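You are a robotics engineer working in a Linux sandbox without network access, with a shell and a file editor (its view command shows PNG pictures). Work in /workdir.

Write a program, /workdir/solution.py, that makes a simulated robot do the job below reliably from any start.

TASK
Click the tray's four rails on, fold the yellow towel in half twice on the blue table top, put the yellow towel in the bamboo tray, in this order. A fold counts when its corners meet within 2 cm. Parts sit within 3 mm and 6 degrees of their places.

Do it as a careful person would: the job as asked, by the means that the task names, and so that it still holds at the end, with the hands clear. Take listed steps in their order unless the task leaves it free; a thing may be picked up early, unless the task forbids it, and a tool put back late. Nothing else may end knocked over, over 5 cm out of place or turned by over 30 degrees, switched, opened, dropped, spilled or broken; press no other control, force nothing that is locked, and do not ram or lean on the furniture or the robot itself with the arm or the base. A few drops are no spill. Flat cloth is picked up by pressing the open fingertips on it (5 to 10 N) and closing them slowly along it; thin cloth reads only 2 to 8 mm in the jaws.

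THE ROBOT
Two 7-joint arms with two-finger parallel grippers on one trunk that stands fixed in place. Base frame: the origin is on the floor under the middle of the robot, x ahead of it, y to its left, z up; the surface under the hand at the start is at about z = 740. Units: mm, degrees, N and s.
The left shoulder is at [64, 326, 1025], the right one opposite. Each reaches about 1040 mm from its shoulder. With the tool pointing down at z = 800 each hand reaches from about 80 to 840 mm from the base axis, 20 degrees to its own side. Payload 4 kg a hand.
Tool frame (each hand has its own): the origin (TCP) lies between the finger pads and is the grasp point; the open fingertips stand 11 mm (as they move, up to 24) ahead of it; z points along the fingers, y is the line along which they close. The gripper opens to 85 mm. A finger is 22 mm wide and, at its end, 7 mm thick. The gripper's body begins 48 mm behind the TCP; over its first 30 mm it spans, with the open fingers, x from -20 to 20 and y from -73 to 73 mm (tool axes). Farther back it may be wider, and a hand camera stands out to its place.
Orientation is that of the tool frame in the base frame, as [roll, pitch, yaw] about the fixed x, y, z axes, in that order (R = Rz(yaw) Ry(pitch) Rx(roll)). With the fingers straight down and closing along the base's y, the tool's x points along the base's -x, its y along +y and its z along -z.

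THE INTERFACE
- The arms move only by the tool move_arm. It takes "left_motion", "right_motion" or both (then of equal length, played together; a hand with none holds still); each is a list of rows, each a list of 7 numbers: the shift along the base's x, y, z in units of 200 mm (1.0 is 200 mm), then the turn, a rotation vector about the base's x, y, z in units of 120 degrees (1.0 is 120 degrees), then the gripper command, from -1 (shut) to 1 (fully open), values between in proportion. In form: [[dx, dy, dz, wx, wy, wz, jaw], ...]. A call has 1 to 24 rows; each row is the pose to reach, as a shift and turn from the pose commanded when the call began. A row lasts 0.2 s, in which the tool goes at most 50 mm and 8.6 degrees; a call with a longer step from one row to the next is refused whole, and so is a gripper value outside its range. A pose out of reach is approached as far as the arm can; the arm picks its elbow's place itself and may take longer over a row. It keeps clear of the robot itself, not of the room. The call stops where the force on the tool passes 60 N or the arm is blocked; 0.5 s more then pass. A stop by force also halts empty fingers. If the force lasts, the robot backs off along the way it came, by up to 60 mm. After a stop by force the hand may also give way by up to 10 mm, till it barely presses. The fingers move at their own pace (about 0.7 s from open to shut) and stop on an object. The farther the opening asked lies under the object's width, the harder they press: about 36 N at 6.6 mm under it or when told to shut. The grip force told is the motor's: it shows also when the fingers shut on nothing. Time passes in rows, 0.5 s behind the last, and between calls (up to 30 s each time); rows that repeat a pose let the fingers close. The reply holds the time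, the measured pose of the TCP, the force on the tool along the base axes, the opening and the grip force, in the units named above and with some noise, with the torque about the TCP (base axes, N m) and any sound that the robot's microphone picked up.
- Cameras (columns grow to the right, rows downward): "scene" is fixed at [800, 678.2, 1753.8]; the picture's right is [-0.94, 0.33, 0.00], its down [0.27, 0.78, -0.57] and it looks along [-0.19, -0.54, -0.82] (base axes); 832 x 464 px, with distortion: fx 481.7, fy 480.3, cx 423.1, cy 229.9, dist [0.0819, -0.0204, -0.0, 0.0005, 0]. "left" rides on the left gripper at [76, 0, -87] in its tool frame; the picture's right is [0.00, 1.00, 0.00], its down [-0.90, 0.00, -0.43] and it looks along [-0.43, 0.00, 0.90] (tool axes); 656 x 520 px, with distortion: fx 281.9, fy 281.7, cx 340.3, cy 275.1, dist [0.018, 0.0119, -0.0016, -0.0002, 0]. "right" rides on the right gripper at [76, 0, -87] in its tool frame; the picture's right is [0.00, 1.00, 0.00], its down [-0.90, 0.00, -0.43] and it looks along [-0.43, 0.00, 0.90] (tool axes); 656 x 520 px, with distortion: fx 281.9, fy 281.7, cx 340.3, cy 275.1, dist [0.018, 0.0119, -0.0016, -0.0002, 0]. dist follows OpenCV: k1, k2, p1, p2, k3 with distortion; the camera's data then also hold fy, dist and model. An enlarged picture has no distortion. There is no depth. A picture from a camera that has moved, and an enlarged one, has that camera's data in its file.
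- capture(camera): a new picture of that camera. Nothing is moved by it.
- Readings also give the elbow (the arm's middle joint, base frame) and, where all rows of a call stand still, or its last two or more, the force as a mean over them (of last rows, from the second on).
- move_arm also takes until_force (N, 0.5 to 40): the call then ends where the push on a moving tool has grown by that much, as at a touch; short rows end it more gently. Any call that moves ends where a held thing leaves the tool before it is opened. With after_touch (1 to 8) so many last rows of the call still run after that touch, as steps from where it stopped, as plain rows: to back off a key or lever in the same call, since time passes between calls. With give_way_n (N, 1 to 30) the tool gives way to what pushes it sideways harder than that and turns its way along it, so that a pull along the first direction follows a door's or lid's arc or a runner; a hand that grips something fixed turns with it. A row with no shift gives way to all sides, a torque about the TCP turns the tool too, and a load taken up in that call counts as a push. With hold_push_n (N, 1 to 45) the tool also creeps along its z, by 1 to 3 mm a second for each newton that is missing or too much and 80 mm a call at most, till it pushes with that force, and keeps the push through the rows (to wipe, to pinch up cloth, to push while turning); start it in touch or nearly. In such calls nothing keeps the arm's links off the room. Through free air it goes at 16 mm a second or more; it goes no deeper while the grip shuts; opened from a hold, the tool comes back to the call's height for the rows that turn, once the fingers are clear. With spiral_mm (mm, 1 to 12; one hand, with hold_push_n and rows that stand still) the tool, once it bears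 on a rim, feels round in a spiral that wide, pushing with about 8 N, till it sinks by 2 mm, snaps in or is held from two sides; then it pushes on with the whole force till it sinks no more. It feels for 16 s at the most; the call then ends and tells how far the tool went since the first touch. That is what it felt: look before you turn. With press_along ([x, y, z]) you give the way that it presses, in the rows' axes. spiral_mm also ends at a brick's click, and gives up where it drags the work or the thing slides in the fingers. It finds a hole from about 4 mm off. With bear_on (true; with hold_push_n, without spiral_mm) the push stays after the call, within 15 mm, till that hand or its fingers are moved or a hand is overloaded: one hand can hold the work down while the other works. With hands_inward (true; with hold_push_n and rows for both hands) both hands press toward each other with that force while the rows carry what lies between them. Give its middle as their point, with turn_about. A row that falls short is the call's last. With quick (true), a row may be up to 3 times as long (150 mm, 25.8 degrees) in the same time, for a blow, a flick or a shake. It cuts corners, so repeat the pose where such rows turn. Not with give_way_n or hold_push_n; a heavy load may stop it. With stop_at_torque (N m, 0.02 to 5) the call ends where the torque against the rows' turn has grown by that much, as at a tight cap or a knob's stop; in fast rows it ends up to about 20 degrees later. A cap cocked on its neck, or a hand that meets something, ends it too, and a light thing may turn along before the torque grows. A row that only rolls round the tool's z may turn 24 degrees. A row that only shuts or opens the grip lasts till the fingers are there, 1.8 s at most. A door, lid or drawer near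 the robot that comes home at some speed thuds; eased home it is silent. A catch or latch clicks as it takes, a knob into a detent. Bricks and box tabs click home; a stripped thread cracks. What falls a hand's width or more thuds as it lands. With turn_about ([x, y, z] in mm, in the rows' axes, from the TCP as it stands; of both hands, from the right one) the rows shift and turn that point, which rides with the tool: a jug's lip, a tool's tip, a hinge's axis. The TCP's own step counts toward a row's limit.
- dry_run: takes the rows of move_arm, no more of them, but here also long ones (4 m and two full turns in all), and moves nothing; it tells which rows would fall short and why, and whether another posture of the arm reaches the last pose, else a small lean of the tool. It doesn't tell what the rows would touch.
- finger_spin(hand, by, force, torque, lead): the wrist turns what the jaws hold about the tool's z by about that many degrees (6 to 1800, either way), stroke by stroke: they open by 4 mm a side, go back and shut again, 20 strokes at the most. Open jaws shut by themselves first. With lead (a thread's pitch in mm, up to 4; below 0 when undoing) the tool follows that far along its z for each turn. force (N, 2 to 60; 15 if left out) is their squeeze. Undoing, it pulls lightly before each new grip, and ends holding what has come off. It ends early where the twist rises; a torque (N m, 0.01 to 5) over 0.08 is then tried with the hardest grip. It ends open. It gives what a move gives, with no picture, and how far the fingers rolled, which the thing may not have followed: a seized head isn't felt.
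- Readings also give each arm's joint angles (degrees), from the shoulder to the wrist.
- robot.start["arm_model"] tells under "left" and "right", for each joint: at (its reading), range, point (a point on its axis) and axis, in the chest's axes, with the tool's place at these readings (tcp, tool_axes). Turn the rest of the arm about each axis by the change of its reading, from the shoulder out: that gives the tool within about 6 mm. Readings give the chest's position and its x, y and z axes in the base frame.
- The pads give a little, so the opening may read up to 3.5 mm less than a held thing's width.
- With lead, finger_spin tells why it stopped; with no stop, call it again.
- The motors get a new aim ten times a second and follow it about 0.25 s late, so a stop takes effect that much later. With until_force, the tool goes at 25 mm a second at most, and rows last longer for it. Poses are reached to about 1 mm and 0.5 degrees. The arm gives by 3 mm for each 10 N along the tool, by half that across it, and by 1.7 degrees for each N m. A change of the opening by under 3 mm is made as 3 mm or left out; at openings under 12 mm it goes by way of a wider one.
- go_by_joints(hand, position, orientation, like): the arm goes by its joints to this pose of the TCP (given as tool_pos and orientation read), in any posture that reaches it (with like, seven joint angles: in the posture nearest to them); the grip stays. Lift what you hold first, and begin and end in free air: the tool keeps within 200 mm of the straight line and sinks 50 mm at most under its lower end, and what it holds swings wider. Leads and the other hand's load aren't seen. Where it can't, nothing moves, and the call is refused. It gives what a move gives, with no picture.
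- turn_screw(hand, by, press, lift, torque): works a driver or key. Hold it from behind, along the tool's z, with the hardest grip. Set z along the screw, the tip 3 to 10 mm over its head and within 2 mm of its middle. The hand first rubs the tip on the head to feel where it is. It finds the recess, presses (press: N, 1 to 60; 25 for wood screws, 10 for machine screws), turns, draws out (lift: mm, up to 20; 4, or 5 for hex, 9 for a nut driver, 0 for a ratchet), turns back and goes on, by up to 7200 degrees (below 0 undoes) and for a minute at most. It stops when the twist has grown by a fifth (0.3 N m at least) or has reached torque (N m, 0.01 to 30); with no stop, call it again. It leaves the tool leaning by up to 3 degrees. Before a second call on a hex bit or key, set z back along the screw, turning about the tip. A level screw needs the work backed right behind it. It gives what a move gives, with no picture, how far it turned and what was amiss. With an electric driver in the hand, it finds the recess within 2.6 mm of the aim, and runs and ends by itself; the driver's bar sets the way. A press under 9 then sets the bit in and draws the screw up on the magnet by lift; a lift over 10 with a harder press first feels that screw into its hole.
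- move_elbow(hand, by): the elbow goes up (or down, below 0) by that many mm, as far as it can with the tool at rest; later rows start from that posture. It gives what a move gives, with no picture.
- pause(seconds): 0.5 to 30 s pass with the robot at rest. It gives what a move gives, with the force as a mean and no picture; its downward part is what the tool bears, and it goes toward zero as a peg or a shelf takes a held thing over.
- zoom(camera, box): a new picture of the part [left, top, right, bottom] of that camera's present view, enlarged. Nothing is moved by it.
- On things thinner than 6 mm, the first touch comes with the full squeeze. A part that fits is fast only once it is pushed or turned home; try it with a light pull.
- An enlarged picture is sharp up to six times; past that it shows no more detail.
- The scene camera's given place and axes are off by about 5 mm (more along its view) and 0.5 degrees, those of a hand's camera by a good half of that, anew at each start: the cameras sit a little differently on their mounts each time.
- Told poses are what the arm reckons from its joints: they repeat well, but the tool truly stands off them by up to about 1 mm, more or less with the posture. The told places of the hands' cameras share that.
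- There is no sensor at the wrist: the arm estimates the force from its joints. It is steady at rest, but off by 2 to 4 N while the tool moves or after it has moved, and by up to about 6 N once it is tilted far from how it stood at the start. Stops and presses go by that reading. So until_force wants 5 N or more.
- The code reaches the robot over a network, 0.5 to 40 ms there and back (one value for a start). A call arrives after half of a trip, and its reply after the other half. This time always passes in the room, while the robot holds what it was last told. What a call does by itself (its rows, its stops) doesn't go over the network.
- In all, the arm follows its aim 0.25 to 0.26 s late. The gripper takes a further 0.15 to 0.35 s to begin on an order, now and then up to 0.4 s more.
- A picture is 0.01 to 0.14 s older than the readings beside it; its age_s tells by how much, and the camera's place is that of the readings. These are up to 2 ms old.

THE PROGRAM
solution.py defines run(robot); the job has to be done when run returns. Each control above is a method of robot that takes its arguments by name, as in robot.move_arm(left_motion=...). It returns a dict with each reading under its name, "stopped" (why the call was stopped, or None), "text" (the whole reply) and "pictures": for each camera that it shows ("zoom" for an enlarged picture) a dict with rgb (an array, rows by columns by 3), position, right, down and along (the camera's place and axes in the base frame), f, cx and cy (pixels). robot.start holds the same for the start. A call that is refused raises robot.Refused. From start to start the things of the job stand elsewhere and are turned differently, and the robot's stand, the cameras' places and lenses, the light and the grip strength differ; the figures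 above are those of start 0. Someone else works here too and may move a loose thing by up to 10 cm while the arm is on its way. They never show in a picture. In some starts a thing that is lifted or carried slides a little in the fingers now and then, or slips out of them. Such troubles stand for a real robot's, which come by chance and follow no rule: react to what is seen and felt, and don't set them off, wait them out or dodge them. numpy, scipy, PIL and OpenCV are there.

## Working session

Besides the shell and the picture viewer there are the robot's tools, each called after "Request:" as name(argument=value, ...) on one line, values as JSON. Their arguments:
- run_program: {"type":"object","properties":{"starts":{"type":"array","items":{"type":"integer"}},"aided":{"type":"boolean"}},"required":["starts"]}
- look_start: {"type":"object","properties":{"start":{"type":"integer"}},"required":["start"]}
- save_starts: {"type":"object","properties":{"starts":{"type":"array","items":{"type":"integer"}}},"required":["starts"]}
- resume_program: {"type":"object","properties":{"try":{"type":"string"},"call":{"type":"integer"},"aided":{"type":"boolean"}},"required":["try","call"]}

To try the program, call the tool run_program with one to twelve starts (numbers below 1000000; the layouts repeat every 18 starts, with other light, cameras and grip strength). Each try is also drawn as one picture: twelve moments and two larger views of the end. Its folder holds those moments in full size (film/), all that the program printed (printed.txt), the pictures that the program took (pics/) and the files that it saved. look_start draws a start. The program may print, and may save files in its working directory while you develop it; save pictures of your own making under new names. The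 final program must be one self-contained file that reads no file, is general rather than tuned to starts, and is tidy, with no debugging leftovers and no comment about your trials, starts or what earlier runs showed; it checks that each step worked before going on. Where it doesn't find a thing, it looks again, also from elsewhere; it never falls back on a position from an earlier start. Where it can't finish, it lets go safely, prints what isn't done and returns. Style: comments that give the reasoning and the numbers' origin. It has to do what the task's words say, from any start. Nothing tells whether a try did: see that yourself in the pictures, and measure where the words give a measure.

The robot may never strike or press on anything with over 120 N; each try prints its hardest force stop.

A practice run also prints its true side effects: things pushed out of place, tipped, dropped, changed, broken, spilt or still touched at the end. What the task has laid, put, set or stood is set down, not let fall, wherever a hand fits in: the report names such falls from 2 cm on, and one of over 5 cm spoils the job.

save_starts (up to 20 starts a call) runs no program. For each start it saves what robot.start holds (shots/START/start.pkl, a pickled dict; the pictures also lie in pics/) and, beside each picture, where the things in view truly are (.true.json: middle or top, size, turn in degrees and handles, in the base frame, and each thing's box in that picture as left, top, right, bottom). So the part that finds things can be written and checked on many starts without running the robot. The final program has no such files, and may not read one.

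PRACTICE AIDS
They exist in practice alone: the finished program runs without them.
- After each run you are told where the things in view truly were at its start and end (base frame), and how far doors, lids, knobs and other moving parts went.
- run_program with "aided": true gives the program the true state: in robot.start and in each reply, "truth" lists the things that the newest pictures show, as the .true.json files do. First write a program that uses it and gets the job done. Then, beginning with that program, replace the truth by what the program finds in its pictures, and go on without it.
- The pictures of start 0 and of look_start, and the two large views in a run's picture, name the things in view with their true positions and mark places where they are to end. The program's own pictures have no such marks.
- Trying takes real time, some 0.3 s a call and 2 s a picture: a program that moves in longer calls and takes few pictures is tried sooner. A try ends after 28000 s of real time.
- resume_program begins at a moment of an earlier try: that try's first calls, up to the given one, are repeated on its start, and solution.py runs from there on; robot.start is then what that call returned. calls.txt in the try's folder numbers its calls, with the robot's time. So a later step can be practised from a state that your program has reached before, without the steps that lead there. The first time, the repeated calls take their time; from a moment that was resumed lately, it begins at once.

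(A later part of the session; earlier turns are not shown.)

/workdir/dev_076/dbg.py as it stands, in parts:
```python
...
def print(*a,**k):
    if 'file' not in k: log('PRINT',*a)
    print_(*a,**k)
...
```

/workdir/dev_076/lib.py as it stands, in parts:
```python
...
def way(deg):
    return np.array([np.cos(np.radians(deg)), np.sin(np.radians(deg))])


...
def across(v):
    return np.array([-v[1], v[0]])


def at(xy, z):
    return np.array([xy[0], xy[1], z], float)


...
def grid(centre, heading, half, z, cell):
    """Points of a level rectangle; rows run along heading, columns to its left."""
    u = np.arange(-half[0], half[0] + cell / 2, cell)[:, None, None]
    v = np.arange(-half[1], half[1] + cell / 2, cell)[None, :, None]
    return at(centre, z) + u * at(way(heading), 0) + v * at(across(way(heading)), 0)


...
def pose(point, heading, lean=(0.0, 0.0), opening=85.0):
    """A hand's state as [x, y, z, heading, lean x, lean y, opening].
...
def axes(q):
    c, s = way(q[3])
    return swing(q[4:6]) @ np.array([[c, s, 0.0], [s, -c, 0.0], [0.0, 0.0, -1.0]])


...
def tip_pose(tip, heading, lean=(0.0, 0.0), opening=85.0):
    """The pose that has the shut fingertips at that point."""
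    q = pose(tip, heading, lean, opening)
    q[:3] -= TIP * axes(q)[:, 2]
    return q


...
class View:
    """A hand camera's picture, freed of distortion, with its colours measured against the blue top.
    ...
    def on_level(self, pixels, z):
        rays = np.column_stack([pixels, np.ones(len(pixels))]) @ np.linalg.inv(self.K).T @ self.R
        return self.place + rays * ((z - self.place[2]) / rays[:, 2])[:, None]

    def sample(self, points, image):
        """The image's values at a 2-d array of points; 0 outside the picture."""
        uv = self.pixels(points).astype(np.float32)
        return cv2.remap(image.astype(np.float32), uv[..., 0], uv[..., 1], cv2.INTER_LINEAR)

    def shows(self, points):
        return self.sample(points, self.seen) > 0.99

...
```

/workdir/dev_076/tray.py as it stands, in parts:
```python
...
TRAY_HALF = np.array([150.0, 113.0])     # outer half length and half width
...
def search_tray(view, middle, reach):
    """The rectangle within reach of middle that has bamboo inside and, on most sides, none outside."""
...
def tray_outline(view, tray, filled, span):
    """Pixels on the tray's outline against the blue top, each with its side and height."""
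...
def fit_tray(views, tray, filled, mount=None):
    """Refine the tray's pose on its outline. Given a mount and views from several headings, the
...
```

```bash
cd /workdir; cat dev/offl.py | head -40; cat runs/077_start176/log.txt | cut -c1-200; ls runs/077_start176/pics | head -40; sed -n 300,372p dev/railwork.py
```

```text
# offline walk through the fold routines with a fake robot: reach and wrist roll
import re,sys
src=''.join(open(f'/workdir/dev/{f}.py').read() for f in 'lib tray rails railwork towel towelwork foldwork'.split()); exec(src)
def arm(hand,q):
    z=axes(q)[:,2]; w=q[:3]-WRIST*z; line=w-SHOULDER[hand]; span=np.linalg.norm(line); line/=span
    a=np.arccos(np.clip((span**2+FOREARM**2-UPPER_ARM**2)/(2*span*FOREARM),-1,1)); f=line*np.cos(a)-unit(UP-line[2]*line)*np.sin(a)
    x0=unit(f-(f@z)*z); x=axes(q)[:,0]
    return w,w-FOREARM*f,span,np.degrees(np.arccos(f@z)),np.degrees(np.arctan2(np.cross(x,x0)@z,x@x0))
class Fake(Bench):
    def __init__(s,table,tray): s.table=np.array(table,float); s.tray=np.array(tray,float); s.q={h:aside(h) for h in HANDS}
    def width(s,h): return max(2.3,s.q[h][6])
    def look(s,h): return None
    def go_empty(s,drift=0,**g): s.move(**g)
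    def move(s,step=0,rest=0,**g):
        P_={h:np.atleast_2d(g[h]) for h in HANDS if h in g}; n=len(next(iter(P_.values())))
        for i in (range(n) if n<4 or len(P_)==2 and P_['left'][0][6]==0 else [n-1]):
            for h in P_: s.q[h]=P_[h][i]
            A={h:arm(h,s.q[h]) for h in HANDS}
            pts={h:np.vstack([np.linspace(A[h][1],A[h][0],12),np.linspace(A[h][0],s.q[h][:3]-100*axes(s.q[h])[:,2],12)]) for h in HANDS}
            if 'hold_push_n' not in g: print('|'.join('%4d %4d %3d h%4d l%3d %3d sp%3d b%3d r%4d'%(*(tip_of(s.q[h])-[0,0,740]),s.q[h][3],*s.q[h][4:6],*A[h][2:]) if h in P_ else ' '*43 for h in HANDS),'gap %d'%np.linalg.norm(pts['left'][:,None]-pts['right'],axis=2).min())
def find_corner(b,v,g,o): return g
def dbg_corners(*a): pass
def find_crease(*a): return 6
dbg_trial=dbg_mark=dbg_seen=dbg_corners
R=lambda x0,x1,y0,y1:Shape(np.array([[x1,y0],[x1,y1],[x0,y1],[x0,y0]],float),np.zeros(4))
if __name__=='__main__':
    B=Fake((721,-65),(537,-330,90)); print('F1'); first_fold(B,*hem_of(R(432,745,-165,285))); m=B.towel
    print('F2'); second_fold(B,R(m[0]-112,m[0]+112,m[1]-156,m[1]+156)); m=B.towel
    print('ST'); S=R(-112,112,-78,78); S=Shape(m+S.corners@np.array([way(SLANT),way(SLANT+90)]),S.faults); print(S.corners); B.tray[1]=-290; stow(B,S)
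[56 81s] PRINT Stopped, because the tray could not be measured. Not done: click the four rails on; fold the towel twice; put the towel in the tray
000_left.json
000_left.png
000_right.json
000_right.png
000_scene.json
000_scene.png
006_left.json
006_left.png
007_right.json
007_right.png
010_right.json
010_right.png
014_right.json
014_right.png
017_right.json
017_right.png
021_right.json
021_right.png
024_right.json
024_right.png
028_right.json
028_right.png
031_right.json
031_right.png
035_right.json
035_right.png
038_right.json
038_right.png
042_right.json
042_right.png
045_right.json
045_right.png
049_right.json
049_right.png
052_right.json
052_right.png
056_right.json
056_right.png
059_right.json
059_right.png
            feel = {"spiral_mm": 3} if attempt else {}
            bench.move(right=bench.q["right"], rest=8, hold_push_n=30 + 3 * attempt, **feel)
        if bench.clicks > clicks:
            bench.filled.add(k)
            bench.grip("right", 40)
            bench.lift("right", CARRY_Z)
            return
        bench.lift("right", CARRY_Z)
    raise Mishap("the rail did not click home")


def empty_hands(bench):
    """After a mishap, a rail that a hand still holds goes back on the table."""
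    for hand in sorted(HANDS, key=lambda h: holds_bar(bench, h)):
        if holds_bar(bench, hand):
            bench.move(**{OTHER[hand]: aside(OTHER[hand])})
            set_down(bench, hand)
        elif bench.q[hand][6] < 5 or bench.q[hand][2] < CARRY_Z - 5:
            bench.grip(hand, 40)
            bench.lift(hand, CARRY_Z + 40)


def check_rails(bench):
    """Strike off each side whose rail does not show in its place."""
    view = locate_tray(bench)
    bench.filled = rails_shown(view, bench.tray, bench.filled)


def bring_tray_in_reach(bench):
    sides = [slot(bench.tray, k)[0] for k in range(4) if k not in bench.filled]
    beyond = max(dist(m, SHOULDER["right"][:2]) for m in sides) - 690
    if beyond > 0:
        drag_tray(bench, bench.tray - [*(beyond + 25) * way(outward("right", bench.tray)), 0])
    return beyond > 0


def click_rails_on(bench):
    calibrate_on_tray(bench, "right")
    calibrate_on_tray(bench, "left")
    mishaps = 0     # in a row; what fails again is tried with another grasp, then with another rail
    for _ in range(32):
        try:
            empty_hands(bench)
            if len(bench.filled) == 4:
                check_rails(bench)
            if len(bench.filled) == 4:
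                return
            if not update_tray(bench, bench.look_over()[1]):
                locate_tray(bench)
            if bring_tray_in_reach(bench):
                continue
            hand, rail = spot_rail(bench, mishaps // 5)
            if (mishaps > 1 or hand != hand_for(rail) or foot_of(rail) > TABLE_Z + 1
                    or bench.inside(rail_ends(rail)).min() < 12):
                move_rail(bench, hand, rail, (0, 0, 35, -35, 0)[mishaps % 5])
            elif hand == "left":
                hand_over(bench, rail)
            else:       # a little toward the camera, so that even a long rail's end is in the picture
                pick_rail(bench, hand, rail, 14 * way(heading_near(hand, rail.middle, rail.heading, 180) - rail.heading)[0])
            if holds_bar(bench, "right") and rail.roll != OVERTURNED:
                seat_rail(bench, rail.length)
            mishaps = 0
        except Mishap as mishap:
            print("Trying again, because", mishap)
            mishaps += 1
    raise Stuck("not all rails went on")


def survey(bench):
    for hand in HANDS:
        bench.reset_posture(hand, viewing(hand, (560.0, 280.0 * SIDE[hand], TABLE_Z), 0, 560))
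    bench.move(**{h: changed(bench.q[h], opening=85) for h in HANDS})
    bench.table = find_table([bench.look(hand) for hand in HANDS])
```

```bash
cd /workdir/dev; cat > ik.py <<'E'
import pickle,glob,sys
exec(''.join(open(f'/workdir/dev/{f}.py').read() for f in 'lib tray rails railwork towel towelwork foldwork'.split()))
M=pickle.load(open('/workdir/shots/0/start.pkl','rb'))['arm_model']
def fk(h,j):
    m=M[h]; P=np.array(m['point']+[m['tcp']]); A=np.array(m['axis']); R=np.array(m['tool_axes']).T
    for i in range(7):
        r=Rotation.from_rotvec(A[i]*(j[i]-m['at'][i]),degrees=True).as_matrix()
        P[i+1:]=(P[i+1:]-P[i])@r.T+P[i]; A[i+1:]=A[i+1:]@r.T; R=r@R
    return P+[0,0,1025],R
def ik(h,q,j0):
    def f(j):
        P,R=fk(h,j); return np.r_[P[-1]-q[:3],5*Rotation.from_matrix(R@axes(q).T).as_rotvec(degrees=True),0.01*(j-j0),0.002*(1500-P[3,2])]
    j=least_squares(f,j0).x; P,R=fk(h,j); return j,P[3],P[5],np.linalg.norm(P[-1]-q[:3])
if __name__=='__main__':
    np.set_printoptions(precision=0,suppress=True)
    for hd,c in ((65,(385,0)),(65,(450,0)),(80,(450,-30)),(90,(480,-60)),(110,(520,-60))):
        along=way(hd); inward=-across(along); c=np.array(c,float); j=np.array([0,25,0,85,0,70,0.])
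        print('heading',hd)
        for q in [pose((450,-100,900),-60)]+[tip_pose(at(c+far*along+d*inward,747),hd-180,L*inward) for far,d,L in ((130,-20,30),(130,-20,58),(150,40,58),(18,26,58))]:
            j,e,w,err=ik('right',q,j); print(j,e,w,round(err,1))
E
python3 ik.py; grep -n "^32[2-9]\|^33[0-9]" ../runs/077_start190/joints.txt
```

```text
heading 65
[ 39.  28.  13.  98.  -8.  54. -83.] [ 219. -206. 1394.] [ 450. -100. 1210.] 0.0
[  90.   62.   42.   81.   -9.   46. -175.] [  67.   43. 1219.] [ 271.  197. 1036.] 0.0
[ 102.   77.   46.   74.   13.   55. -205.] [ -15.   74. 1115.] [166. 246. 924.] 0.0
[  92.   75.   37.   72.   26.   54. -209.] [  56.   77. 1131.] [228. 239. 924.] 0.0
[ 100.   67.   35.  102.   38.   41. -229.] [   1.   54. 1185.] [160. 125. 924.] 0.0
heading 65
[ 39.  28.  13.  98.  -8.  54. -83.] [ 219. -206. 1394.] [ 450. -100. 1210.] 0.0
[  82.   64.   40.   74.   -7.   47. -172.] [ 121.   44. 1208.] [ 336.  197. 1036.] 0.0
[  94.   78.   46.   70.   15.   53. -202.] [  36.   82. 1108.] [231. 246. 924.] 0.0
[  84.   77.   37.   66.   27.   53. -205.] [ 107.   77. 1119.] [293. 239. 924.] 0.0
[  92.   68.   36.   98.   41.   38. -226.] [  50.   62. 1177.] [225. 125. 924.] 0.0
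heading 80
[ 39.  28.  13.  98.  -8.  54. -83.] [ 219. -206. 1394.] [ 450. -100. 1210.] 0.0
[  89.   59.   44.   94.  -16.   29. -151.] [  72.   31. 1241.] [ 289.  130. 1036.] 0.0
[ 111.   81.   60.   96.   -4.   25. -184.] [ -78.   62. 1089.] [174. 151. 924.] 0.0
[ 101.   79.   56.   90.   10.   24. -192.] [  -8.   78. 1103.] [237. 160. 924.] 0.0
[ 108.   79.   59.  117.   10.    2. -195.] [ -59.   67. 1098.] [200.  32. 924.] 0.0
heading 90
[ 39.  28.  13.  98.  -8.  54. -83.] [ 219. -206. 1394.] [ 450. -100. 1210.] 0.0
[  86.   54.   42.  105.  -25.   16. -130.] [  90.   12. 1268.] [ 293.   70. 1036.] 0.0
[ 112.   80.   61.  112.  -36.    3. -147.] [ -90.   58. 1089.] [177.  70. 924.] 0.0
[ 104.   81.   61.  104.  -31.    3. -147.] [ -30.   76. 1088.] [237.  90. 924.] 0.0
[  94.   72.   46.  127.  -31.  -28. -141.] [  40.   70. 1153.] [223. -42. 924.] 0.0
heading 110
[ 39.  28.  13.  98.  -8.  54. -83.] [ 219. -206. 1394.] [ 450. -100. 1210.] 0.0
[  69.   45.   22.  115.  -27.   -4. -100.] [ 172.  -50. 1319.] [ 300.   -2. 1036.] 0.0
[  79.   62.   18.  129.  -37.  -54. -112.] [ 134.   34. 1224.] [191. -42. 924.] 0.0
[  73.   61.   17.  119.  -38.  -47. -102.] [ 171.   21. 1230.] [241.  -2. 924.] 0.0
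[  54.   62.   14.  134.  -17.  -67. -109.] [ 285.  -34. 1223.] [ 273. -131.  924.] 0.0
197:324 move_arm 452 [613, 20, 826] [33, 57, 7, 56, -4, 69, -29] [359, 144, 1256] [515, -33, 789] [18, 60, 22, 103, -90, 76, -111] [407, -220, 1237]
198:325 move_arm 454 [614, 20, 826] [33, 57, 7, 56, -4, 69, -29] [359, 144, 1256] [513, 22, 789] [23, 59, 19, 102, -94, 71, -115] [396, -192, 1237]
199:328 move_arm 457 [614, 20, 826] [33, 57, 7, 56, -4, 69, -29] [359, 144, 1256] [461, -1, 779] [23, 59, 19, 113, -97, 72, -104] [395, -197, 1242]
200:329 move_arm 459 [613, 20, 826] [33, 57, 7, 56, -4, 69, -29] [359, 144, 1256] [462, -18, 760] [20, 62, 19, 112, -96, 74, -101] [410, -207, 1224]
201:331 move_arm 462 [674, 77, 932] [25, 53, 11, 43, -11, 82, -47] [370, 193, 1275] [543, -17, 933] [29, 49, 30, 68, -55, 89, -142] [344, -182, 1298]
202:332 move_arm 465 [708, 67, 1071] [27, 47, 17, 33, -14, 86, -82] [339, 197, 1310] [648, -88, 1079] [23, 49, 32, 30, -40, 104, -126] [356, -213, 1300]
203:334 move_arm 467 [710, 67, 1071] [26, 47, 17, 32, -14, 86, -82] [341, 197, 1309] [647, -87, 1080] [24, 49, 35, 30, -43, 105, -125] [355, -209, 1299]
204:335 move_arm 469 [677, 84, 1043] [26, 50, 17, 30, -13, 95, -83] [353, 194, 1294] [615, -71, 1053] [26, 51, 34, 30, -42, 109, -128] [361, -193, 1286]
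205:336 move_arm 471 [561, 138, 1015] [30, 32, 17, 70, -9, 78, -79] [254, 223, 1383] [501, -14, 1024] [40, 45, 34, 50, -36, 105, -131] [295, -142, 1319]
206:337 move_arm 474 [454, 187, 882] [31, 26, 16, 108, -10, 46, -75] [220, 241, 1404] [392, 37, 891] [58, 42, 34, 84, -37, 75, -129] [217, -96, 1337]
207:338 move_arm 475 [491, 170, 878] [31, 31, 16, 100, -10, 50, -76] [248, 224, 1386] [429, 20, 888] [53, 44, 34, 80, -37, 77, -126] [242, -99, 1326]
```

```bash
cd /workdir/dev; cat ld.py; cat > /tmp/c176.py <<'E'
import json,glob
from PIL import Image
exec(''.join(open(f'/workdir/dev/{f}.py').read() for f in 'lib tray'.split()))
np.set_printoptions(precision=2,suppress=True)
D='/workdir/runs/077_start176/pics/'
def V(n,tint=None):
    p=json.load(open(D+n+'.json')); p['rgb']=np.array(Image.open(D+n+'.png').convert('RGB')); return View(p,np.zeros(6),85,tint)
v0=V('007_right'); v1=V('010_right',v0.tint); print(v0.tint)
r=search_tray(v1,np.array([560,-300.]),330); print(r)
v=V('014_right',v0.tint); t,_=fit_tray([v],r,set()); print(t)
vs=[V(n,v0.tint) for n in ('017_right','021_right','024_right')]
for tt in (t,np.array([529,-338,108.])):
  print(fit_tray(vs,tt,set(),np.zeros(6)))
ims=[]
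for v in [v]+vs:
    im=np.clip(np.exp(v.log)-12,0,255).astype(np.uint8).copy()
    o=tray_outline(v,t,set(),12)
    for u in o: cv2.circle(im,(int(u[0]),int(u[1])),1,(255,0,0),-1)
    ims.append(im)
cv2.imwrite('/workdir/pics/m.png',np.vstack([np.hstack(ims[:2]),np.hstack(ims[2:])])[...,::-1])
E
python3 /tmp/c176.py
```

```text
import sys; sys.path.insert(0,'/workdir/dev')
from off import *
for _f in ('lib','tray','rails','towel'):
    if os.path.exists(f'/workdir/dev/{_f}.py'): exec(compile(open(f'/workdir/dev/{_f}.py').read(),_f,'exec'))
def truths(s):
    T={}
    for c in ('scene','left','right'):
        for t in json.load(open(f'/workdir/shots/{s}/pics/000_{c}.true.json'))['things']:
            T[(t['name'],tuple(t.get('centre',t.get('top'))))]=t
    return list(T.values())
[-0.19 -0.16]
[ 525.58 -334.84  108.  ]
[ 526.38 -339.4   107.57]
(None, array([0., 0., 0., 0., 0., 0.]))
(None, array([0., 0., 0., 0., 0., 0.]))
```

View /workdir/pics/m.png

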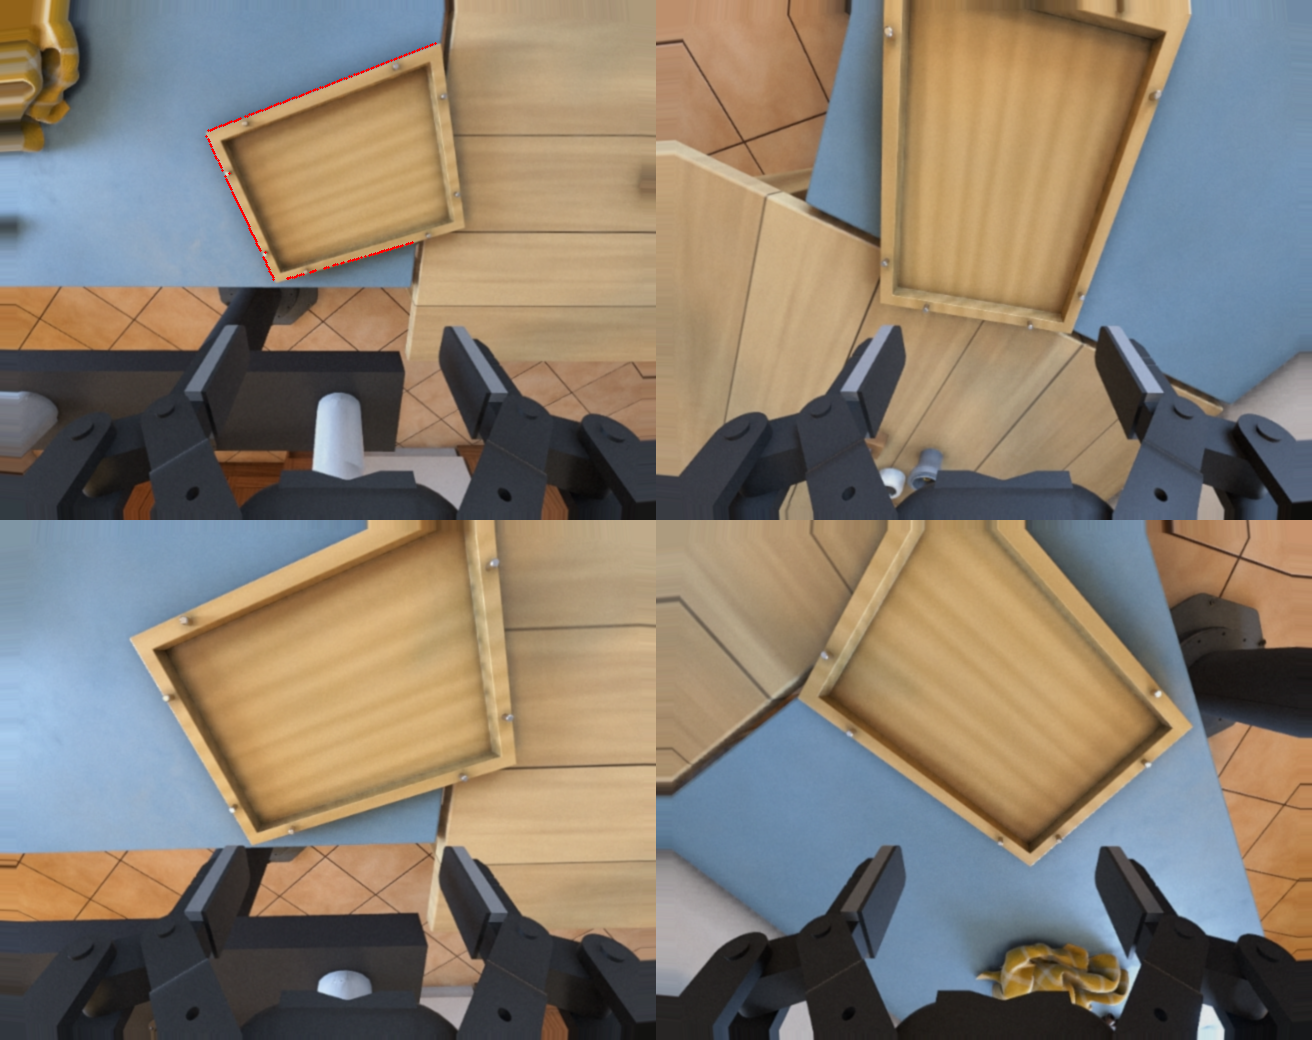

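```bash
cd /workdir/dev; cat >> /tmp/c176.py <<'E'
for v in [v0,v1,V('014_right',v0.tint)]+vs:
    L=grid(t[:2],t[2],(100,70),750,4.); s=v.shows(L)
    B=grid(t[:2]+way(t[2])*190,t[2],(20,70),740,4.); sb=v.shows(B)
    print(v.tint,'tray',np.median(v.sample(L,v.red)[s]),np.median(v.sample(L,v.yellow)[s]),'blue',np.median(v.sample(B,v.red)[sb]),np.median(v.sample(B,v.yellow)[sb]),v.blue.sum())
E
python3 /tmp/c176.py 2>&1 | grep -v Warn; cat ../runs/077_start176/pics/017_right.json | head -c 600
```

```text
  return _methods._mean(a, axis=axis, dtype=dtype,
  ret = ret.dtype.type(ret / rcount)
[-0.19 -0.16]
[ 525.58 -334.84  108.  ]
[ 526.38 -339.4   107.57]
(None, array([0., 0., 0., 0., 0., 0.]))
(None, array([0., 0., 0., 0., 0., 0.]))
[-0.19 -0.16] tray 0.38053843 0.52918947 blue 0.031828884 0.024762131 80860
[-0.2  -0.17] tray 0.39148223 0.54273975 blue 0.039194897 0.03375597 101588
[-0.17 -0.15] tray 0.3649211 0.518601 blue 0.021350337 0.016349103 71433
[-0.21 -0.17] tray 0.37505466 0.4244571 blue nan nan 64479
[-0.17 -0.15] tray 0.32360333 0.39777893 blue nan nan 63333
[-0.21 -0.17] tray 0.31451815 0.3415867 blue nan nan 60975
{"position": [508.3, -307.0, 1038.2], "right": [0.8802, 0.4747, -0.0029], "down": [0.4295, -0.7938, 0.4307], "along": [0.2021, -0.3803, -0.9025], "f": 281.9, "cx": 340.3, "cy": 275.1, "fy": 281.7, "dist": [0.018, 0.0119, -0.0016, -0.0002, 0], "model": "radial", "age_s": 0.043}
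```

```bash
cd /workdir/dev; cat > /tmp/c176b.py <<'E'
exec(open('/tmp/c176.py').read().split("vs=[")[0])
vs=[V(n,v0.tint) for n in ('017_right','021_right','024_right')]
for v in vs:
    o=tray_outline(v,t,set(),12); print(np.bincount(o[:,2].astype(int),minlength=4), v.place)
_ls=least_squares
def least_squares(f,x,**k):
    r=_ls(f,x,**k); print(r.x,len(r.fun),np.percentile(np.abs(r.fun),[50,70,90,100]),r.status,r.nfev); return r
print(fit_tray(vs,t,set(),np.zeros(6)))
E
python3 /tmp/c176b.py; ls ../runs/077_start176/pics/*.json | wc -l; cat ../runs/077_start176/calls.txt | head -30 | cut -c1-150
```

```text
[-0.19 -0.16]
[ 525.58 -334.84  108.  ]
[ 526.38 -339.4   107.57]
[ 0 57  0 60] [ 508.3 -307.  1038.2]
[66 62  0 58] [ 563.8 -341.4 1036.4]
[ 9 58  0 65] [ 508.  -372.  1038.2]
[ 536.37 -372.02  107.6  -100.33    0.87  -73.27  230.48   -0.02   -0.
    0.01] 442 [  0.08   0.1    0.14 334.45] 2 76
(None, array([0., 0., 0., 0., 0., 0.]))
22
1 8.8 s go_by_joints
2 16.8 s go_by_joints
3 17.5 s move_arm
4 17.5 s capture
5 17.6 s capture
6 17.7 s dry_run
7 20.1 s move_arm
8 20.1 s capture
9 20.4 s dry_run
10 22.4 s move_arm
11 22.5 s capture
12 22.5 s dry_run
13 27.0 s move_arm
14 27.0 s capture
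15 27.1 s dry_run
16 31.0 s move_arm
17 31.0 s capture
18 31.1 s dry_run
19 34.8 s move_arm
20 34.8 s capture
21 34.9 s dry_run
22 38.9 s move_arm
23 38.9 s capture
24 38.9 s dry_run
25 42.6 s move_arm
26 42.7 s capture
27 42.7 s dry_run
28 46.6 s move_arm
29 46.6 s capture
30 46.6 s dry_run
```

```bash
cd /workdir/dev; cat > /tmp/c176b.py <<'E'
exec(open('/tmp/c176.py').read().split("vs=[")[0])
_ls=least_squares
def least_squares(f,x,**k):
    b=np.array([np.inf]*3+[1,12,12,12,1.5,1.5,1.5])[:len(x)]
    r=_ls(f,x,bounds=(-b,b),**k); print(r.x,len(r.fun),np.percentile(np.abs(r.fun),[50,70,90,100]),r.status,r.nfev); global F; F=r.fun; return r
for names in (('017_right','021_right','024_right'),('031_right','035_right','038_right')):
  vs=[V(n,v0.tint) for n in names]
  print(fit_tray(vs,t,set(),np.zeros(6))); print(np.round(F[::4],1))
E
python3 /tmp/c176b.py; grep calibrate ../runs/077_*/log.txt | cut -c9-200 | head -12; python3 -c "
import json;print([ (t['name'],t.get('centre'),t.get('yaw'),t.get('tilt')) for t in json.load(open('/workdir/runs/077_start176/pics/017_right.true.json'))['things']])"
```

```text
[-0.19 -0.16]
[ 525.58 -334.84  108.  ]
[ 526.38 -339.4   107.57]
[ 522.09 -333.3   107.16   -1.    -12.     10.41  -12.     -1.25   -1.5
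   -1.34] 442 [ 1.25  2.57  8.27 16.03] 2 27
[ 520.03 -332.12  107.64   -1.     -5.46   11.33  -12.     -1.5    -0.63
    0.04] 457 [0.91 1.53 2.07 8.77] 2 13
[ 520.16 -332.11  107.39   -1.     -2.28   11.01  -12.     -1.5    -0.08
    0.02] 450 [0.85 1.09 1.53 5.  ] 2 8
(array([ 520.16, -332.11,  107.39]), array([ -2.28,  11.01, -12.  ,  -1.5 ,  -0.08,   0.02]))
[ 0.3  0.2 -0.  -0.2 -0.8 -0.4 -0.4 -0.9 -1.1 -1.2 -1.2 -1.1 -1.3 -1.3
 -1.1 -1.2 -1.2 -1.2 -1.2 -1.2 -1.2 -1.1 -1.1 -1.  -1.  -0.5 -0.4 -0.2
  1.5  1.5  1.1 -1.   0.9  0.8  0.4  0.2 -0.1 -0.4 -0.7 -0.5 -0.8 -0.9
 -1.3 -1.2  0.2  0.1 -0.3 -0.1 -0.1  0.   0.3  0.   0.7  0.   0.1  0.2
 -0.   0.3  0.3 -0.2 -0.1  0.6 -1.1 -1.1 -0.3 -0.6 -0.6  0.  -0.4  0.2
  0.1  0.4  0.4  0.2  0.6 -1.9  0.9  1.1  0.9  0.7 -1.1 -1.1 -1.  -1.
 -1.  -1.  -1.  -1.  -0.9 -0.9 -0.9 -0.9 -0.9 -0.8 -0.8 -0.8 -0.8 -0.7
 -0.4 -0.9 -0.9 -1.5 -1.4 -1.7 -1.8 -1.7 -1.6 -1.9 -1.9 -2.  -2.  -0.8
 -0.3]
[ 523.22 -333.31  107.13   -1.    -12.     12.    -11.74   -1.26   -1.41
   -1.5 ] 464 [ 1.91  3.86  6.38 15.46] 4 35
[ 521.95 -332.36  108.28   -1.     -5.74   12.    -12.     -1.44   -0.71
   -0.01] 526 [1.27 2.7  7.73 8.67] 2 13
[ 522.21 -332.96  107.63   -1.     -0.6     6.94  -12.     -0.92    0.19
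    0.04] 398 [0.27 0.43 0.98 4.  ] 2 14
(array([ 522.21, -332.96,  107.63]), array([ -0.6 ,   6.94, -12.  ,  -0.92,   0.19,   0.04]))
[-0.  -0.1 -0.1 -0.3  0.2  0.4 -0.2 -0.3  0.3  0.2 -0.3 -0.8 -0.1 -0.4
 -0.4 -0.2 -0.3 -0.6 -0.8 -0.2 -2.6 -2.5 -2.9 -2.6 -2.9 -2.8 -3.   0.6
  0.5  0.5  0.1  0.5  0.3  0.4  0.   0.4 -0.7 -0.3 -0.2 -0.8 -0.6 -0.9
 -0.7 -0.6 -0.1 -0.5 -0.8 -0.2 -0.   0.1  0.1  0.3  0.7  0.2  0.1 -0.4
  0.3 -0.1  0.3  0.3  0.1 -0.1 -1.2 -0.2 -0.4  0.2 -0.4 -0.2 -0.2  0.6
  0.2  0.4 -0.   0.4 -0.1 -3.7  0.3  0.2 -0.  -0.4 -0.1 -0.2 -0.2 -0.3
 -0.3 -0.3 -0.2 -0.  -0.  -0.   0.3  0.2  0.1 -0.1  0.1  0.4  0.2  0.4
 -0.2  0.6]
077_start175/log.txt:[21 34s] < calibrate_on_tray None [ 531.7 -329.3  151.3] [ 2.  -1.9 -0.9] [-0.7 -0.   0.1] true ([ 532. -330.  758.] -119.0 0) table [568. -68.]
077_start175/log.txt:[32 55s] < calibrate_on_tray None [ 533.3 -330.1  150.9] [-1.1  0.3  1.6] [-2.2  2.8  0.7] true ([ 532. -330.  758.] -119.0 0) table [568. -68.]
077_start177/log.txt:[21 34s] < calibrate_on_tray None [ 524.8 -246.5    1.8] [ 2.8 -0.8  2.6] [2.  1.4 0.2] true ([ 524. -247.  758.] 92.0 0) table [520. -12.]
077_start177/log.txt:[32 52s] < calibrate_on_tray None [ 524.2 -246.8    2.2] [-0.2  1.2 -1. ] [ 3.1 -2.5  2.7] true ([ 524. -247.  758.] 92.0 0) table [520. -12.]
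077_start178/log.txt:[21 35s] < calibrate_on_tray None [ 559.3 -289.5  100.3] [-1.3 -0.9 -0.5] [-1.9 -2.5 -0.7] true ([ 559. -289.  758.] -170.0 0) table [716. -16.]
077_start178/log.txt:[32 55s] < calibrate_on_tray None [ 558.2 -289.5  100.1] [ 1.   2.8 -0.5] [-1.2  3.2 -3.6] true ([ 559. -289.  758.] -170.0 0) table [716. -16.]
077_start179/log.txt:[21 35s] < calibrate_on_tray None [ 598.2 -315.8    2.9] [3.3 1.5 7. ] [-0.1 -1.3 -0.4] true ([ 598. -316.  758.] 92.0 0) table [564. -64.]
077_start179/log.txt:[32 53s] < calibrate_on_tray None [ 598.6 -315.7    2.3] [-0.2  0.   4.4] [-5.5 -3.8  1.2] true ([ 598. -316.  758.] 92.0 0) table [564. -64.]
077_start181/log.txt:[21 35s] < calibrate_on_tray None [ 570.1 -422.4   73.3] [ 1.3  1.7 -4.7] [ 1.1 -0.1 -0.3] true ([ 571. -422.  758.] -16.0 0) table [620. -12.]
077_start181/log.txt:[32 54s] < calibrate_on_tray None [ 570.8 -422.4   73.4] [ 0.9 -1.6 -1.8] [ 1.5  1.8 -2.1] true ([ 571. -422.  758.] -16.0 0) table [620. -12.]
077_start182/log.txt:[21 33s] < calibrate_on_tray None [ 657.9 -404.    59.1] [-1.3  2.1 -0.4] [-0.9  2.9  0.3] true ([ 657. -403.  758.] -31.0 0) table [ 672. -112.]
077_start182/log.txt:[32 52s] < calibrate_on_tray None [ 657.9 -403.6   59.3] [-2.2 -2.1  0.4] [ 2.2 -1.2 -2.7] true ([ 657. -403.  758.] -31.0 0) table [ 672. -112.]Traceback (most recent call last):
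  File "<string>", line 2, in <module>
    import json;print([ (t['name'],t.get('centre'),t.get('yaw'),t.get('tilt')) for t in json.load(open('/workdir/runs/077_start176/pics/017_right.true.json'))['things']])
                                                                                                  ~~~~^^^^^^^^^^^^^^^^^^^^^^^^^^^^^^^^^^^^^^^^^^^^^^^^^^^^^^^
FileNotFoundError: [Errno 2] No such file or directory: '/workdir/runs/077_start176/pics/017_right.true.json'
```

Request:
save_starts(starts=[176])

```text
shots/176: start.pkl, pics/000_scene.true.json, pics/000_right.true.json, pics/000_left.true.json
```

```bash
cd /workdir; python3 -c "
import json,glob
for s in sorted(glob.glob('shots/*')):
  T={}
  for c in ('scene','right','left'):
    for t in json.load(open(f'{s}/pics/000_{c}.true.json'))['things']:
      if 'bamboo' in t['name'] or (s.endswith('176') and ('table' in t['name'] or 'top' in t['name'])): T[t['name']]={k:v for k,v in t.items() if k not in('box','name')}
  print(s,str(T)[:420 if s.endswith('176') else 150])
" | grep -v "'tilt': 0" ; grep -h "calibrate_on_tray" runs/0[5-7]*/log.txt | grep -o "true (.*) " | awk '{print $(NF-2),$NF}' | sort | uniq -c
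```

```text
shots/0 {'bamboo tray': {'top': [610.0, -247.0, 748.0], 'size': [198.0, 272.0], 'yaw': -47.0}}
shots/1 {'bamboo tray': {'top': [571.0, -422.0, 748.0], 'size': [198.0, 272.0], 'yaw': 164.0}}
shots/10 {'bamboo tray': {'top': [428.0, -419.0, 748.0], 'size': [198.0, 272.0], 'yaw': -68.0}}
shots/11 {'bamboo tray': {'top': [520.0, -415.0, 748.0], 'size': [198.0, 272.0], 'yaw': 178.0}}
shots/12 {'bamboo tray': {'top': [557.0, -399.0, 748.0], 'size': [198.0, 272.0], 'yaw': -77.0}}
shots/13 {'bamboo tray': {'top': [532.0, -330.0, 748.0], 'size': [198.0, 272.0], 'yaw': 61.0}}
shots/14 {'bamboo tray': {'top': [529.0, -338.0, 748.0], 'size': [198.0, 272.0], 'yaw': -162.0}}
shots/15 {'bamboo tray': {'top': [524.0, -246.0, 748.0], 'size': [198.0, 272.0], 'yaw': -88.0}}
shots/16 {'bamboo tray': {'top': [559.0, -289.0, 748.0], 'size': [198.0, 272.0], 'yaw': 10.0}}
shots/17 {'bamboo tray': {'top': [598.0, -316.0, 748.0], 'size': [198.0, 272.0], 'yaw': -88.0}}
shots/176 {'bamboo tray': {'top': [529.0, -338.0, 748.0], 'size': [198.0, 272.0], 'yaw': -162.0}, 'blue table top': {'top': [670.0, 35.0, 740.0], 'size': [960.0, 615.0], 'yaw': 90.0}}
shots/2 {'bamboo tray': {'top': [657.0, -403.0, 748.0], 'size': [198.0, 272.0], 'yaw': 149.0}}
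shots/3 {'bamboo tray': {'top': [583.0, -395.0, 748.0], 'size': [198.0, 272.0], 'yaw': 116.0}}
shots/4 {'bamboo tray': {'top': [512.0, -312.0, 748.0], 'size': [198.0, 272.0], 'yaw': -177.0}}
shots/5 {'bamboo tray': {'top': [506.0, -350.0, 748.0], 'size': [198.0, 272.0], 'yaw': -77.0}}
shots/6 {'bamboo tray': {'top': [626.0, -293.0, 748.0], 'size': [198.0, 272.0], 'yaw': 152.0}}
shots/7 {'bamboo tray': {'top': [660.0, -311.0, 748.0], 'size': [198.0, 272.0], 'yaw': -97.0}}
shots/8 {'bamboo tray': {'top': [572.0, -396.0, 748.0], 'size': [198.0, 272.0], 'yaw': 54.0}}
shots/9 {'bamboo tray': {'top': [503.0, -351.0, 748.0], 'size': [198.0, 272.0], 'yaw': -170.0}}
    145 758.] 0)
```

```bash
cd /workdir/dev; cat > /tmp/c176b.py <<'E'
exec(open('/tmp/c176.py').read().split("vs=[")[0])
T=np.array([529,-338,108.])
for names in (('014_right','017_right','021_right','024_right'),('028_right','031_right','035_right','038_right')):
  for n in names:
    v=V(n,v0.tint); o=tray_outline(v,T,set(),12); side=o[:,2].astype(int)
    p=v.on_level(o[:,:2],o[:,3])[:,:2]-T[:2]; r=(p*way(T[2]+90.*side).T).sum(1)-TRAY_HALF[side%2]
    print(n,json.load(open(D+n+'.json'))['age_s'],[(k,np.round(r[side==k][[0,(side==k).sum()//2,-1]],1).tolist()) for k in range(4) if (side==k).sum()>3])
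E
python3 /tmp/c176b.py; head -12 ../runs/077_start176/joints.txt
```

```text
[-0.19 -0.16]
[ 525.58 -334.84  108.  ]
[ 526.38 -339.4   107.57]
014_right 0.043 [(0, [-2.0, -1.0, -0.6]), (1, [0.9, 2.2, 3.0]), (3, [-4.7, -3.6, -2.5])]
017_right 0.043 [(1, [-4.2, -3.5, -2.8]), (3, [0.1, 1.4, 2.8])]
021_right 0.028 [(0, [-2.4, -1.7, -0.8]), (1, [1.6, 2.5, 3.2]), (3, [-4.8, -4.2, -3.6])]
024_right 0.017 [(0, [2.0, 3.3, 3.5]), (1, [-2.8, -2.0, -1.5]), (3, [-1.4, -0.2, 1.1])]
028_right 0.015 [(0, [-1.9, -1.4, -0.5]), (1, [1.5, 2.6, 3.4]), (3, [-5.0, -3.9, -2.9])]
031_right 0.034 [(1, [-4.5, -3.6, -2.7]), (3, [0.2, 1.5, 2.8])]
035_right 0.04 [(0, [-2.1, -1.6, -0.5]), (1, [1.5, 2.4, 3.3]), (3, [-4.9, -4.2, -3.5])]
038_right 0.039 [(0, [1.9, -1.6, 3.6]), (1, [-2.6, -1.7, -1.1]), (3, [-1.4, -0.2, 1.0])]
1 go_by_joints 9 [522, 283, 1207] [4, 20, -2, 52, 1, 104, -6] [204, 324, 1420] [442, -124, 1060] [2, 22, -38, 82, 13, 81, 140] [211, -331, 1418]
2 go_by_joints 17 [522, 283, 1207] [4, 20, -2, 52, 1, 104, -6] [204, 324, 1420] [522, -283, 1206] [6, 20, 1, 52, 0, 104, -6] [203, -320, 1420]
3 move_arm 18 [522, 283, 1207] [4, 20, -2, 52, 1, 104, -6] [204, 324, 1420] [522, -283, 1206] [6, 20, 1, 52, 0, 104, -5] [203, -320, 1420]
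7 move_arm 20 [401, 400, 1020] [-10, 7, 3, 104, 0, 69, 12] [113, 344, 1442] [578, -244, 1188] [9, 29, 0, 41, 0, 105, -9] [264, -302, 1392]
10 move_arm 22 [399, 400, 1020] [-10, 7, 3, 104, -1, 69, 12] [109, 344, 1442] [502, -335, 1080] [0, 18, 1, 78, 0, 84, 1] [191, -335, 1425]
13 move_arm 27 [399, 400, 1020] [-10, 7, 3, 104, 0, 69, 12] [112, 344, 1442] [544, -374, 952] [-19, 31, -22, 86, 12, 66, 113] [259, -405, 1388]
16 move_arm 31 [401, 400, 1020] [-9, 7, 2, 104, 0, 69, 12] [113, 344, 1442] [488, -338, 950] [2, 22, 4, 98, -2, 60, 1] [215, -330, 1416]
19 move_arm 35 [400, 400, 1020] [-9, 7, 2, 104, 0, 69, 12] [112, 344, 1442] [548, -307, 951] [23, 31, 32, 87, -17, 67, -110] [264, -252, 1385]
22 move_arm 39 [399, 400, 1020] [-10, 7, 3, 104, -1, 69, 12] [111, 344, 1442] [504, -340, 1080] [4, 18, 7, 78, -2, 84, 3] [192, -327, 1424]
25 move_arm 43 [400, 400, 1020] [-10, 7, 3, 104, -1, 69, 12] [111, 344, 1442] [543, -370, 974] [-14, 28, -15, 84, 8, 69, 117] [251, -384, 1396]
28 move_arm 47 [400, 400, 1020] [-9, 8, 2, 104, 0, 69, 12] [113, 344, 1442] [491, -339, 976] [6, 20, 10, 95, -4, 65, 3] [207, -320, 1419]
31 move_arm 50 [400, 400, 1020] [-10, 7, 3, 104, 0, 69, 12] [112, 344, 1442] [544, -309, 976] [26, 30, 37, 85, -18, 71, -108] [253, -244, 1389]
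```

```bash
cd /workdir/dev; cat > /tmp/c176b.py <<'E'
exec(open('/tmp/c176.py').read().split("vs=[")[0])
_ls=least_squares
def least_squares(f,x,**k):
    r=_ls(f,x); print(' lin',r.x,np.percentile(np.abs(r.fun),[50,70,90,100]))
    r=_ls(lambda d:f(r.x+d),0*x,**k) ; print(r.x,len(r.fun),np.percentile(np.abs(r.fun),[50,70,90,100]),r.status,r.nfev); r.x=_ls(f,x).x+r.x; return r
for names in (('017_right','021_right','024_right'),('031_right','035_right','038_right')):
  vs=[V(n,v0.tint) for n in names]
  print(fit_tray(vs,t,set(),np.zeros(6)))
E
python3 /tmp/c176b.py
```

```text
[-0.19 -0.16]
[ 525.58 -334.84  108.  ]
[ 526.38 -339.4   107.57]
 lin [ 523.85 -335.98  107.32   -4.44  -11.88    6.42    1.     -1.05   -1.76
   -0.84] [ 2.89  3.51  4.41 14.8 ]
[ 12.52 -36.04   0.27 -95.89  12.75 -79.7  229.48   1.03   1.76   0.85] 442 [  0.08   0.1    0.14 334.45] 2 53
 lin [ 523.7  -322.89  107.56   -0.15   -3.5    -0.5    -2.37   -0.24   -0.23
   -0.13] [0.28 0.41 0.6  5.32]
[-5.49 17.08  0.19  0.11 -0.67  0.75 -0.03 -0.14 -0.15  0.08] 393 [0.22 0.34 0.64 5.61] 2 17
 lin [395.68  83.03 107.56  -0.1   -1.66  -2.42  -3.45   0.07   0.07   0.02] [0.13 0.21 0.37 3.17]
[-0.13  0.91 -0.02  0.07  0.16 -0.02 -0.16  0.01  0.03  0.  ] 439 [0.13 0.21 0.37 3.23] 3 21
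(None, array([0., 0., 0., 0., 0., 0.]))
 lin [ 524.29 -336.01  107.66   -4.32   -9.89    7.76    1.62   -1.21   -1.39
   -0.65] [ 2.71  3.8   4.62 14.4 ]
[  13.09  -38.83    0.75 -106.26   10.3   -96.5   276.96    1.18    1.4
    0.67] 464 [  0.2    0.24   0.67 368.58] 2 95
 lin [ 519.05 -309.94  107.9    -0.29   -2.04    0.08   -1.73   -0.28   -0.05
   -0.03] [ 0.33  0.54  0.81 10.34]
[-0.94  3.28 -0.01  0.23 -0.84 -1.77 -0.89  0.3  -0.12 -0.02] 380 [ 0.27  0.44  0.75 11.02] 2 16
 lin [ 544.85 -388.39  107.56   -0.11   -1.51   -1.95   -3.16   -0.01    0.09
    0.03] [0.14 0.24 0.4  3.66]
[ 2.14 -6.87 -0.04  0.08  0.35  0.02 -0.17  0.    0.06  0.  ] 459 [0.14 0.22 0.4  3.74] 3 20
(None, array([0., 0., 0., 0., 0., 0.]))
```

```bash
cd /workdir/dev; cat > /tmp/c176b.py <<'E'
exec(open('/tmp/c176.py').read().split("vs=[")[0])
T=np.array([529,-338,108.]); ims=[]
for n in ('017_right','021_right','024_right'):
    v=V(n,v0.tint); o=tray_outline(v,t,set(),12); side=o[:,2].astype(int)
    p=v.on_level(o[:,:2],o[:,3])[:,:2]-T[:2]; r=(p*way(T[2]+90.*side).T).sum(1)-TRAY_HALF[side%2]
    for k in range(4):
        if (side==k).any(): print(n,k,o[side==k][0,3],np.round(r[side==k][::4],1))
vs=[V(n,v0.tint) for n in ('017_right','021_right','024_right')]
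print(fit_tray(vs,T,set(),np.zeros(6)))
E
python3 /tmp/c176b.py
```

```text
[-0.19 -0.16]
[ 525.58 -334.84  108.  ]
[ 526.38 -339.4   107.57]
017_right 1 766.0 [-4.2 -4.2 -4.  -3.8 -3.7 -3.6 -3.4 -3.5 -3.5 -3.4 -3.3 -3.  -3.  -3.
 -2.9]
017_right 3 766.0 [  0.2 -13.  -12.9 -12.8 -12.6 -12.5 -12.4 -12.3 -12.  -12.  -11.9 -11.8
 -11.4 -11.3   2.7]
021_right 0 766.0 [-2.6 -2.4 -2.3 -2.1 -4.  -2.1 -2.  -1.7 -1.8 -1.6 -1.6 -1.7 -1.5 -1.2
 -3.9 -1.1 -0.9]
021_right 1 766.0 [1.5 1.5 1.8 1.9 2.  2.2 2.2 2.3 2.5 2.5 2.6 2.7 2.8 2.8 3.1 3.2]
021_right 3 766.0 [-5.  -4.8 -4.8 -4.6 -4.6 -4.5 -4.4 -4.3 -4.2 -4.1 -4.1 -3.9 -3.8 -3.7
 -3.7]
024_right 0 766.0 [ 1.7 -0.7  3.4]
024_right 1 766.0 [-2.8 -2.6 -2.6 -2.4 -2.2 -2.2 -2.1 -2.  -2.  -1.9 -1.8 -1.7 -1.6 -1.6
 -1.5]
024_right 3 766.0 [ -1.6  -1.3 -14.5 -14.2 -14.  -13.9 -13.8 -13.7 -13.6 -13.6 -13.4 -13.3
 -13.1 -12.9 -13.  -12.9   1. ]
(array([ 528.81, -337.55,  107.54]), array([-1.86, -2.22, -3.52,  0.04,  0.04,  0.01]))
```

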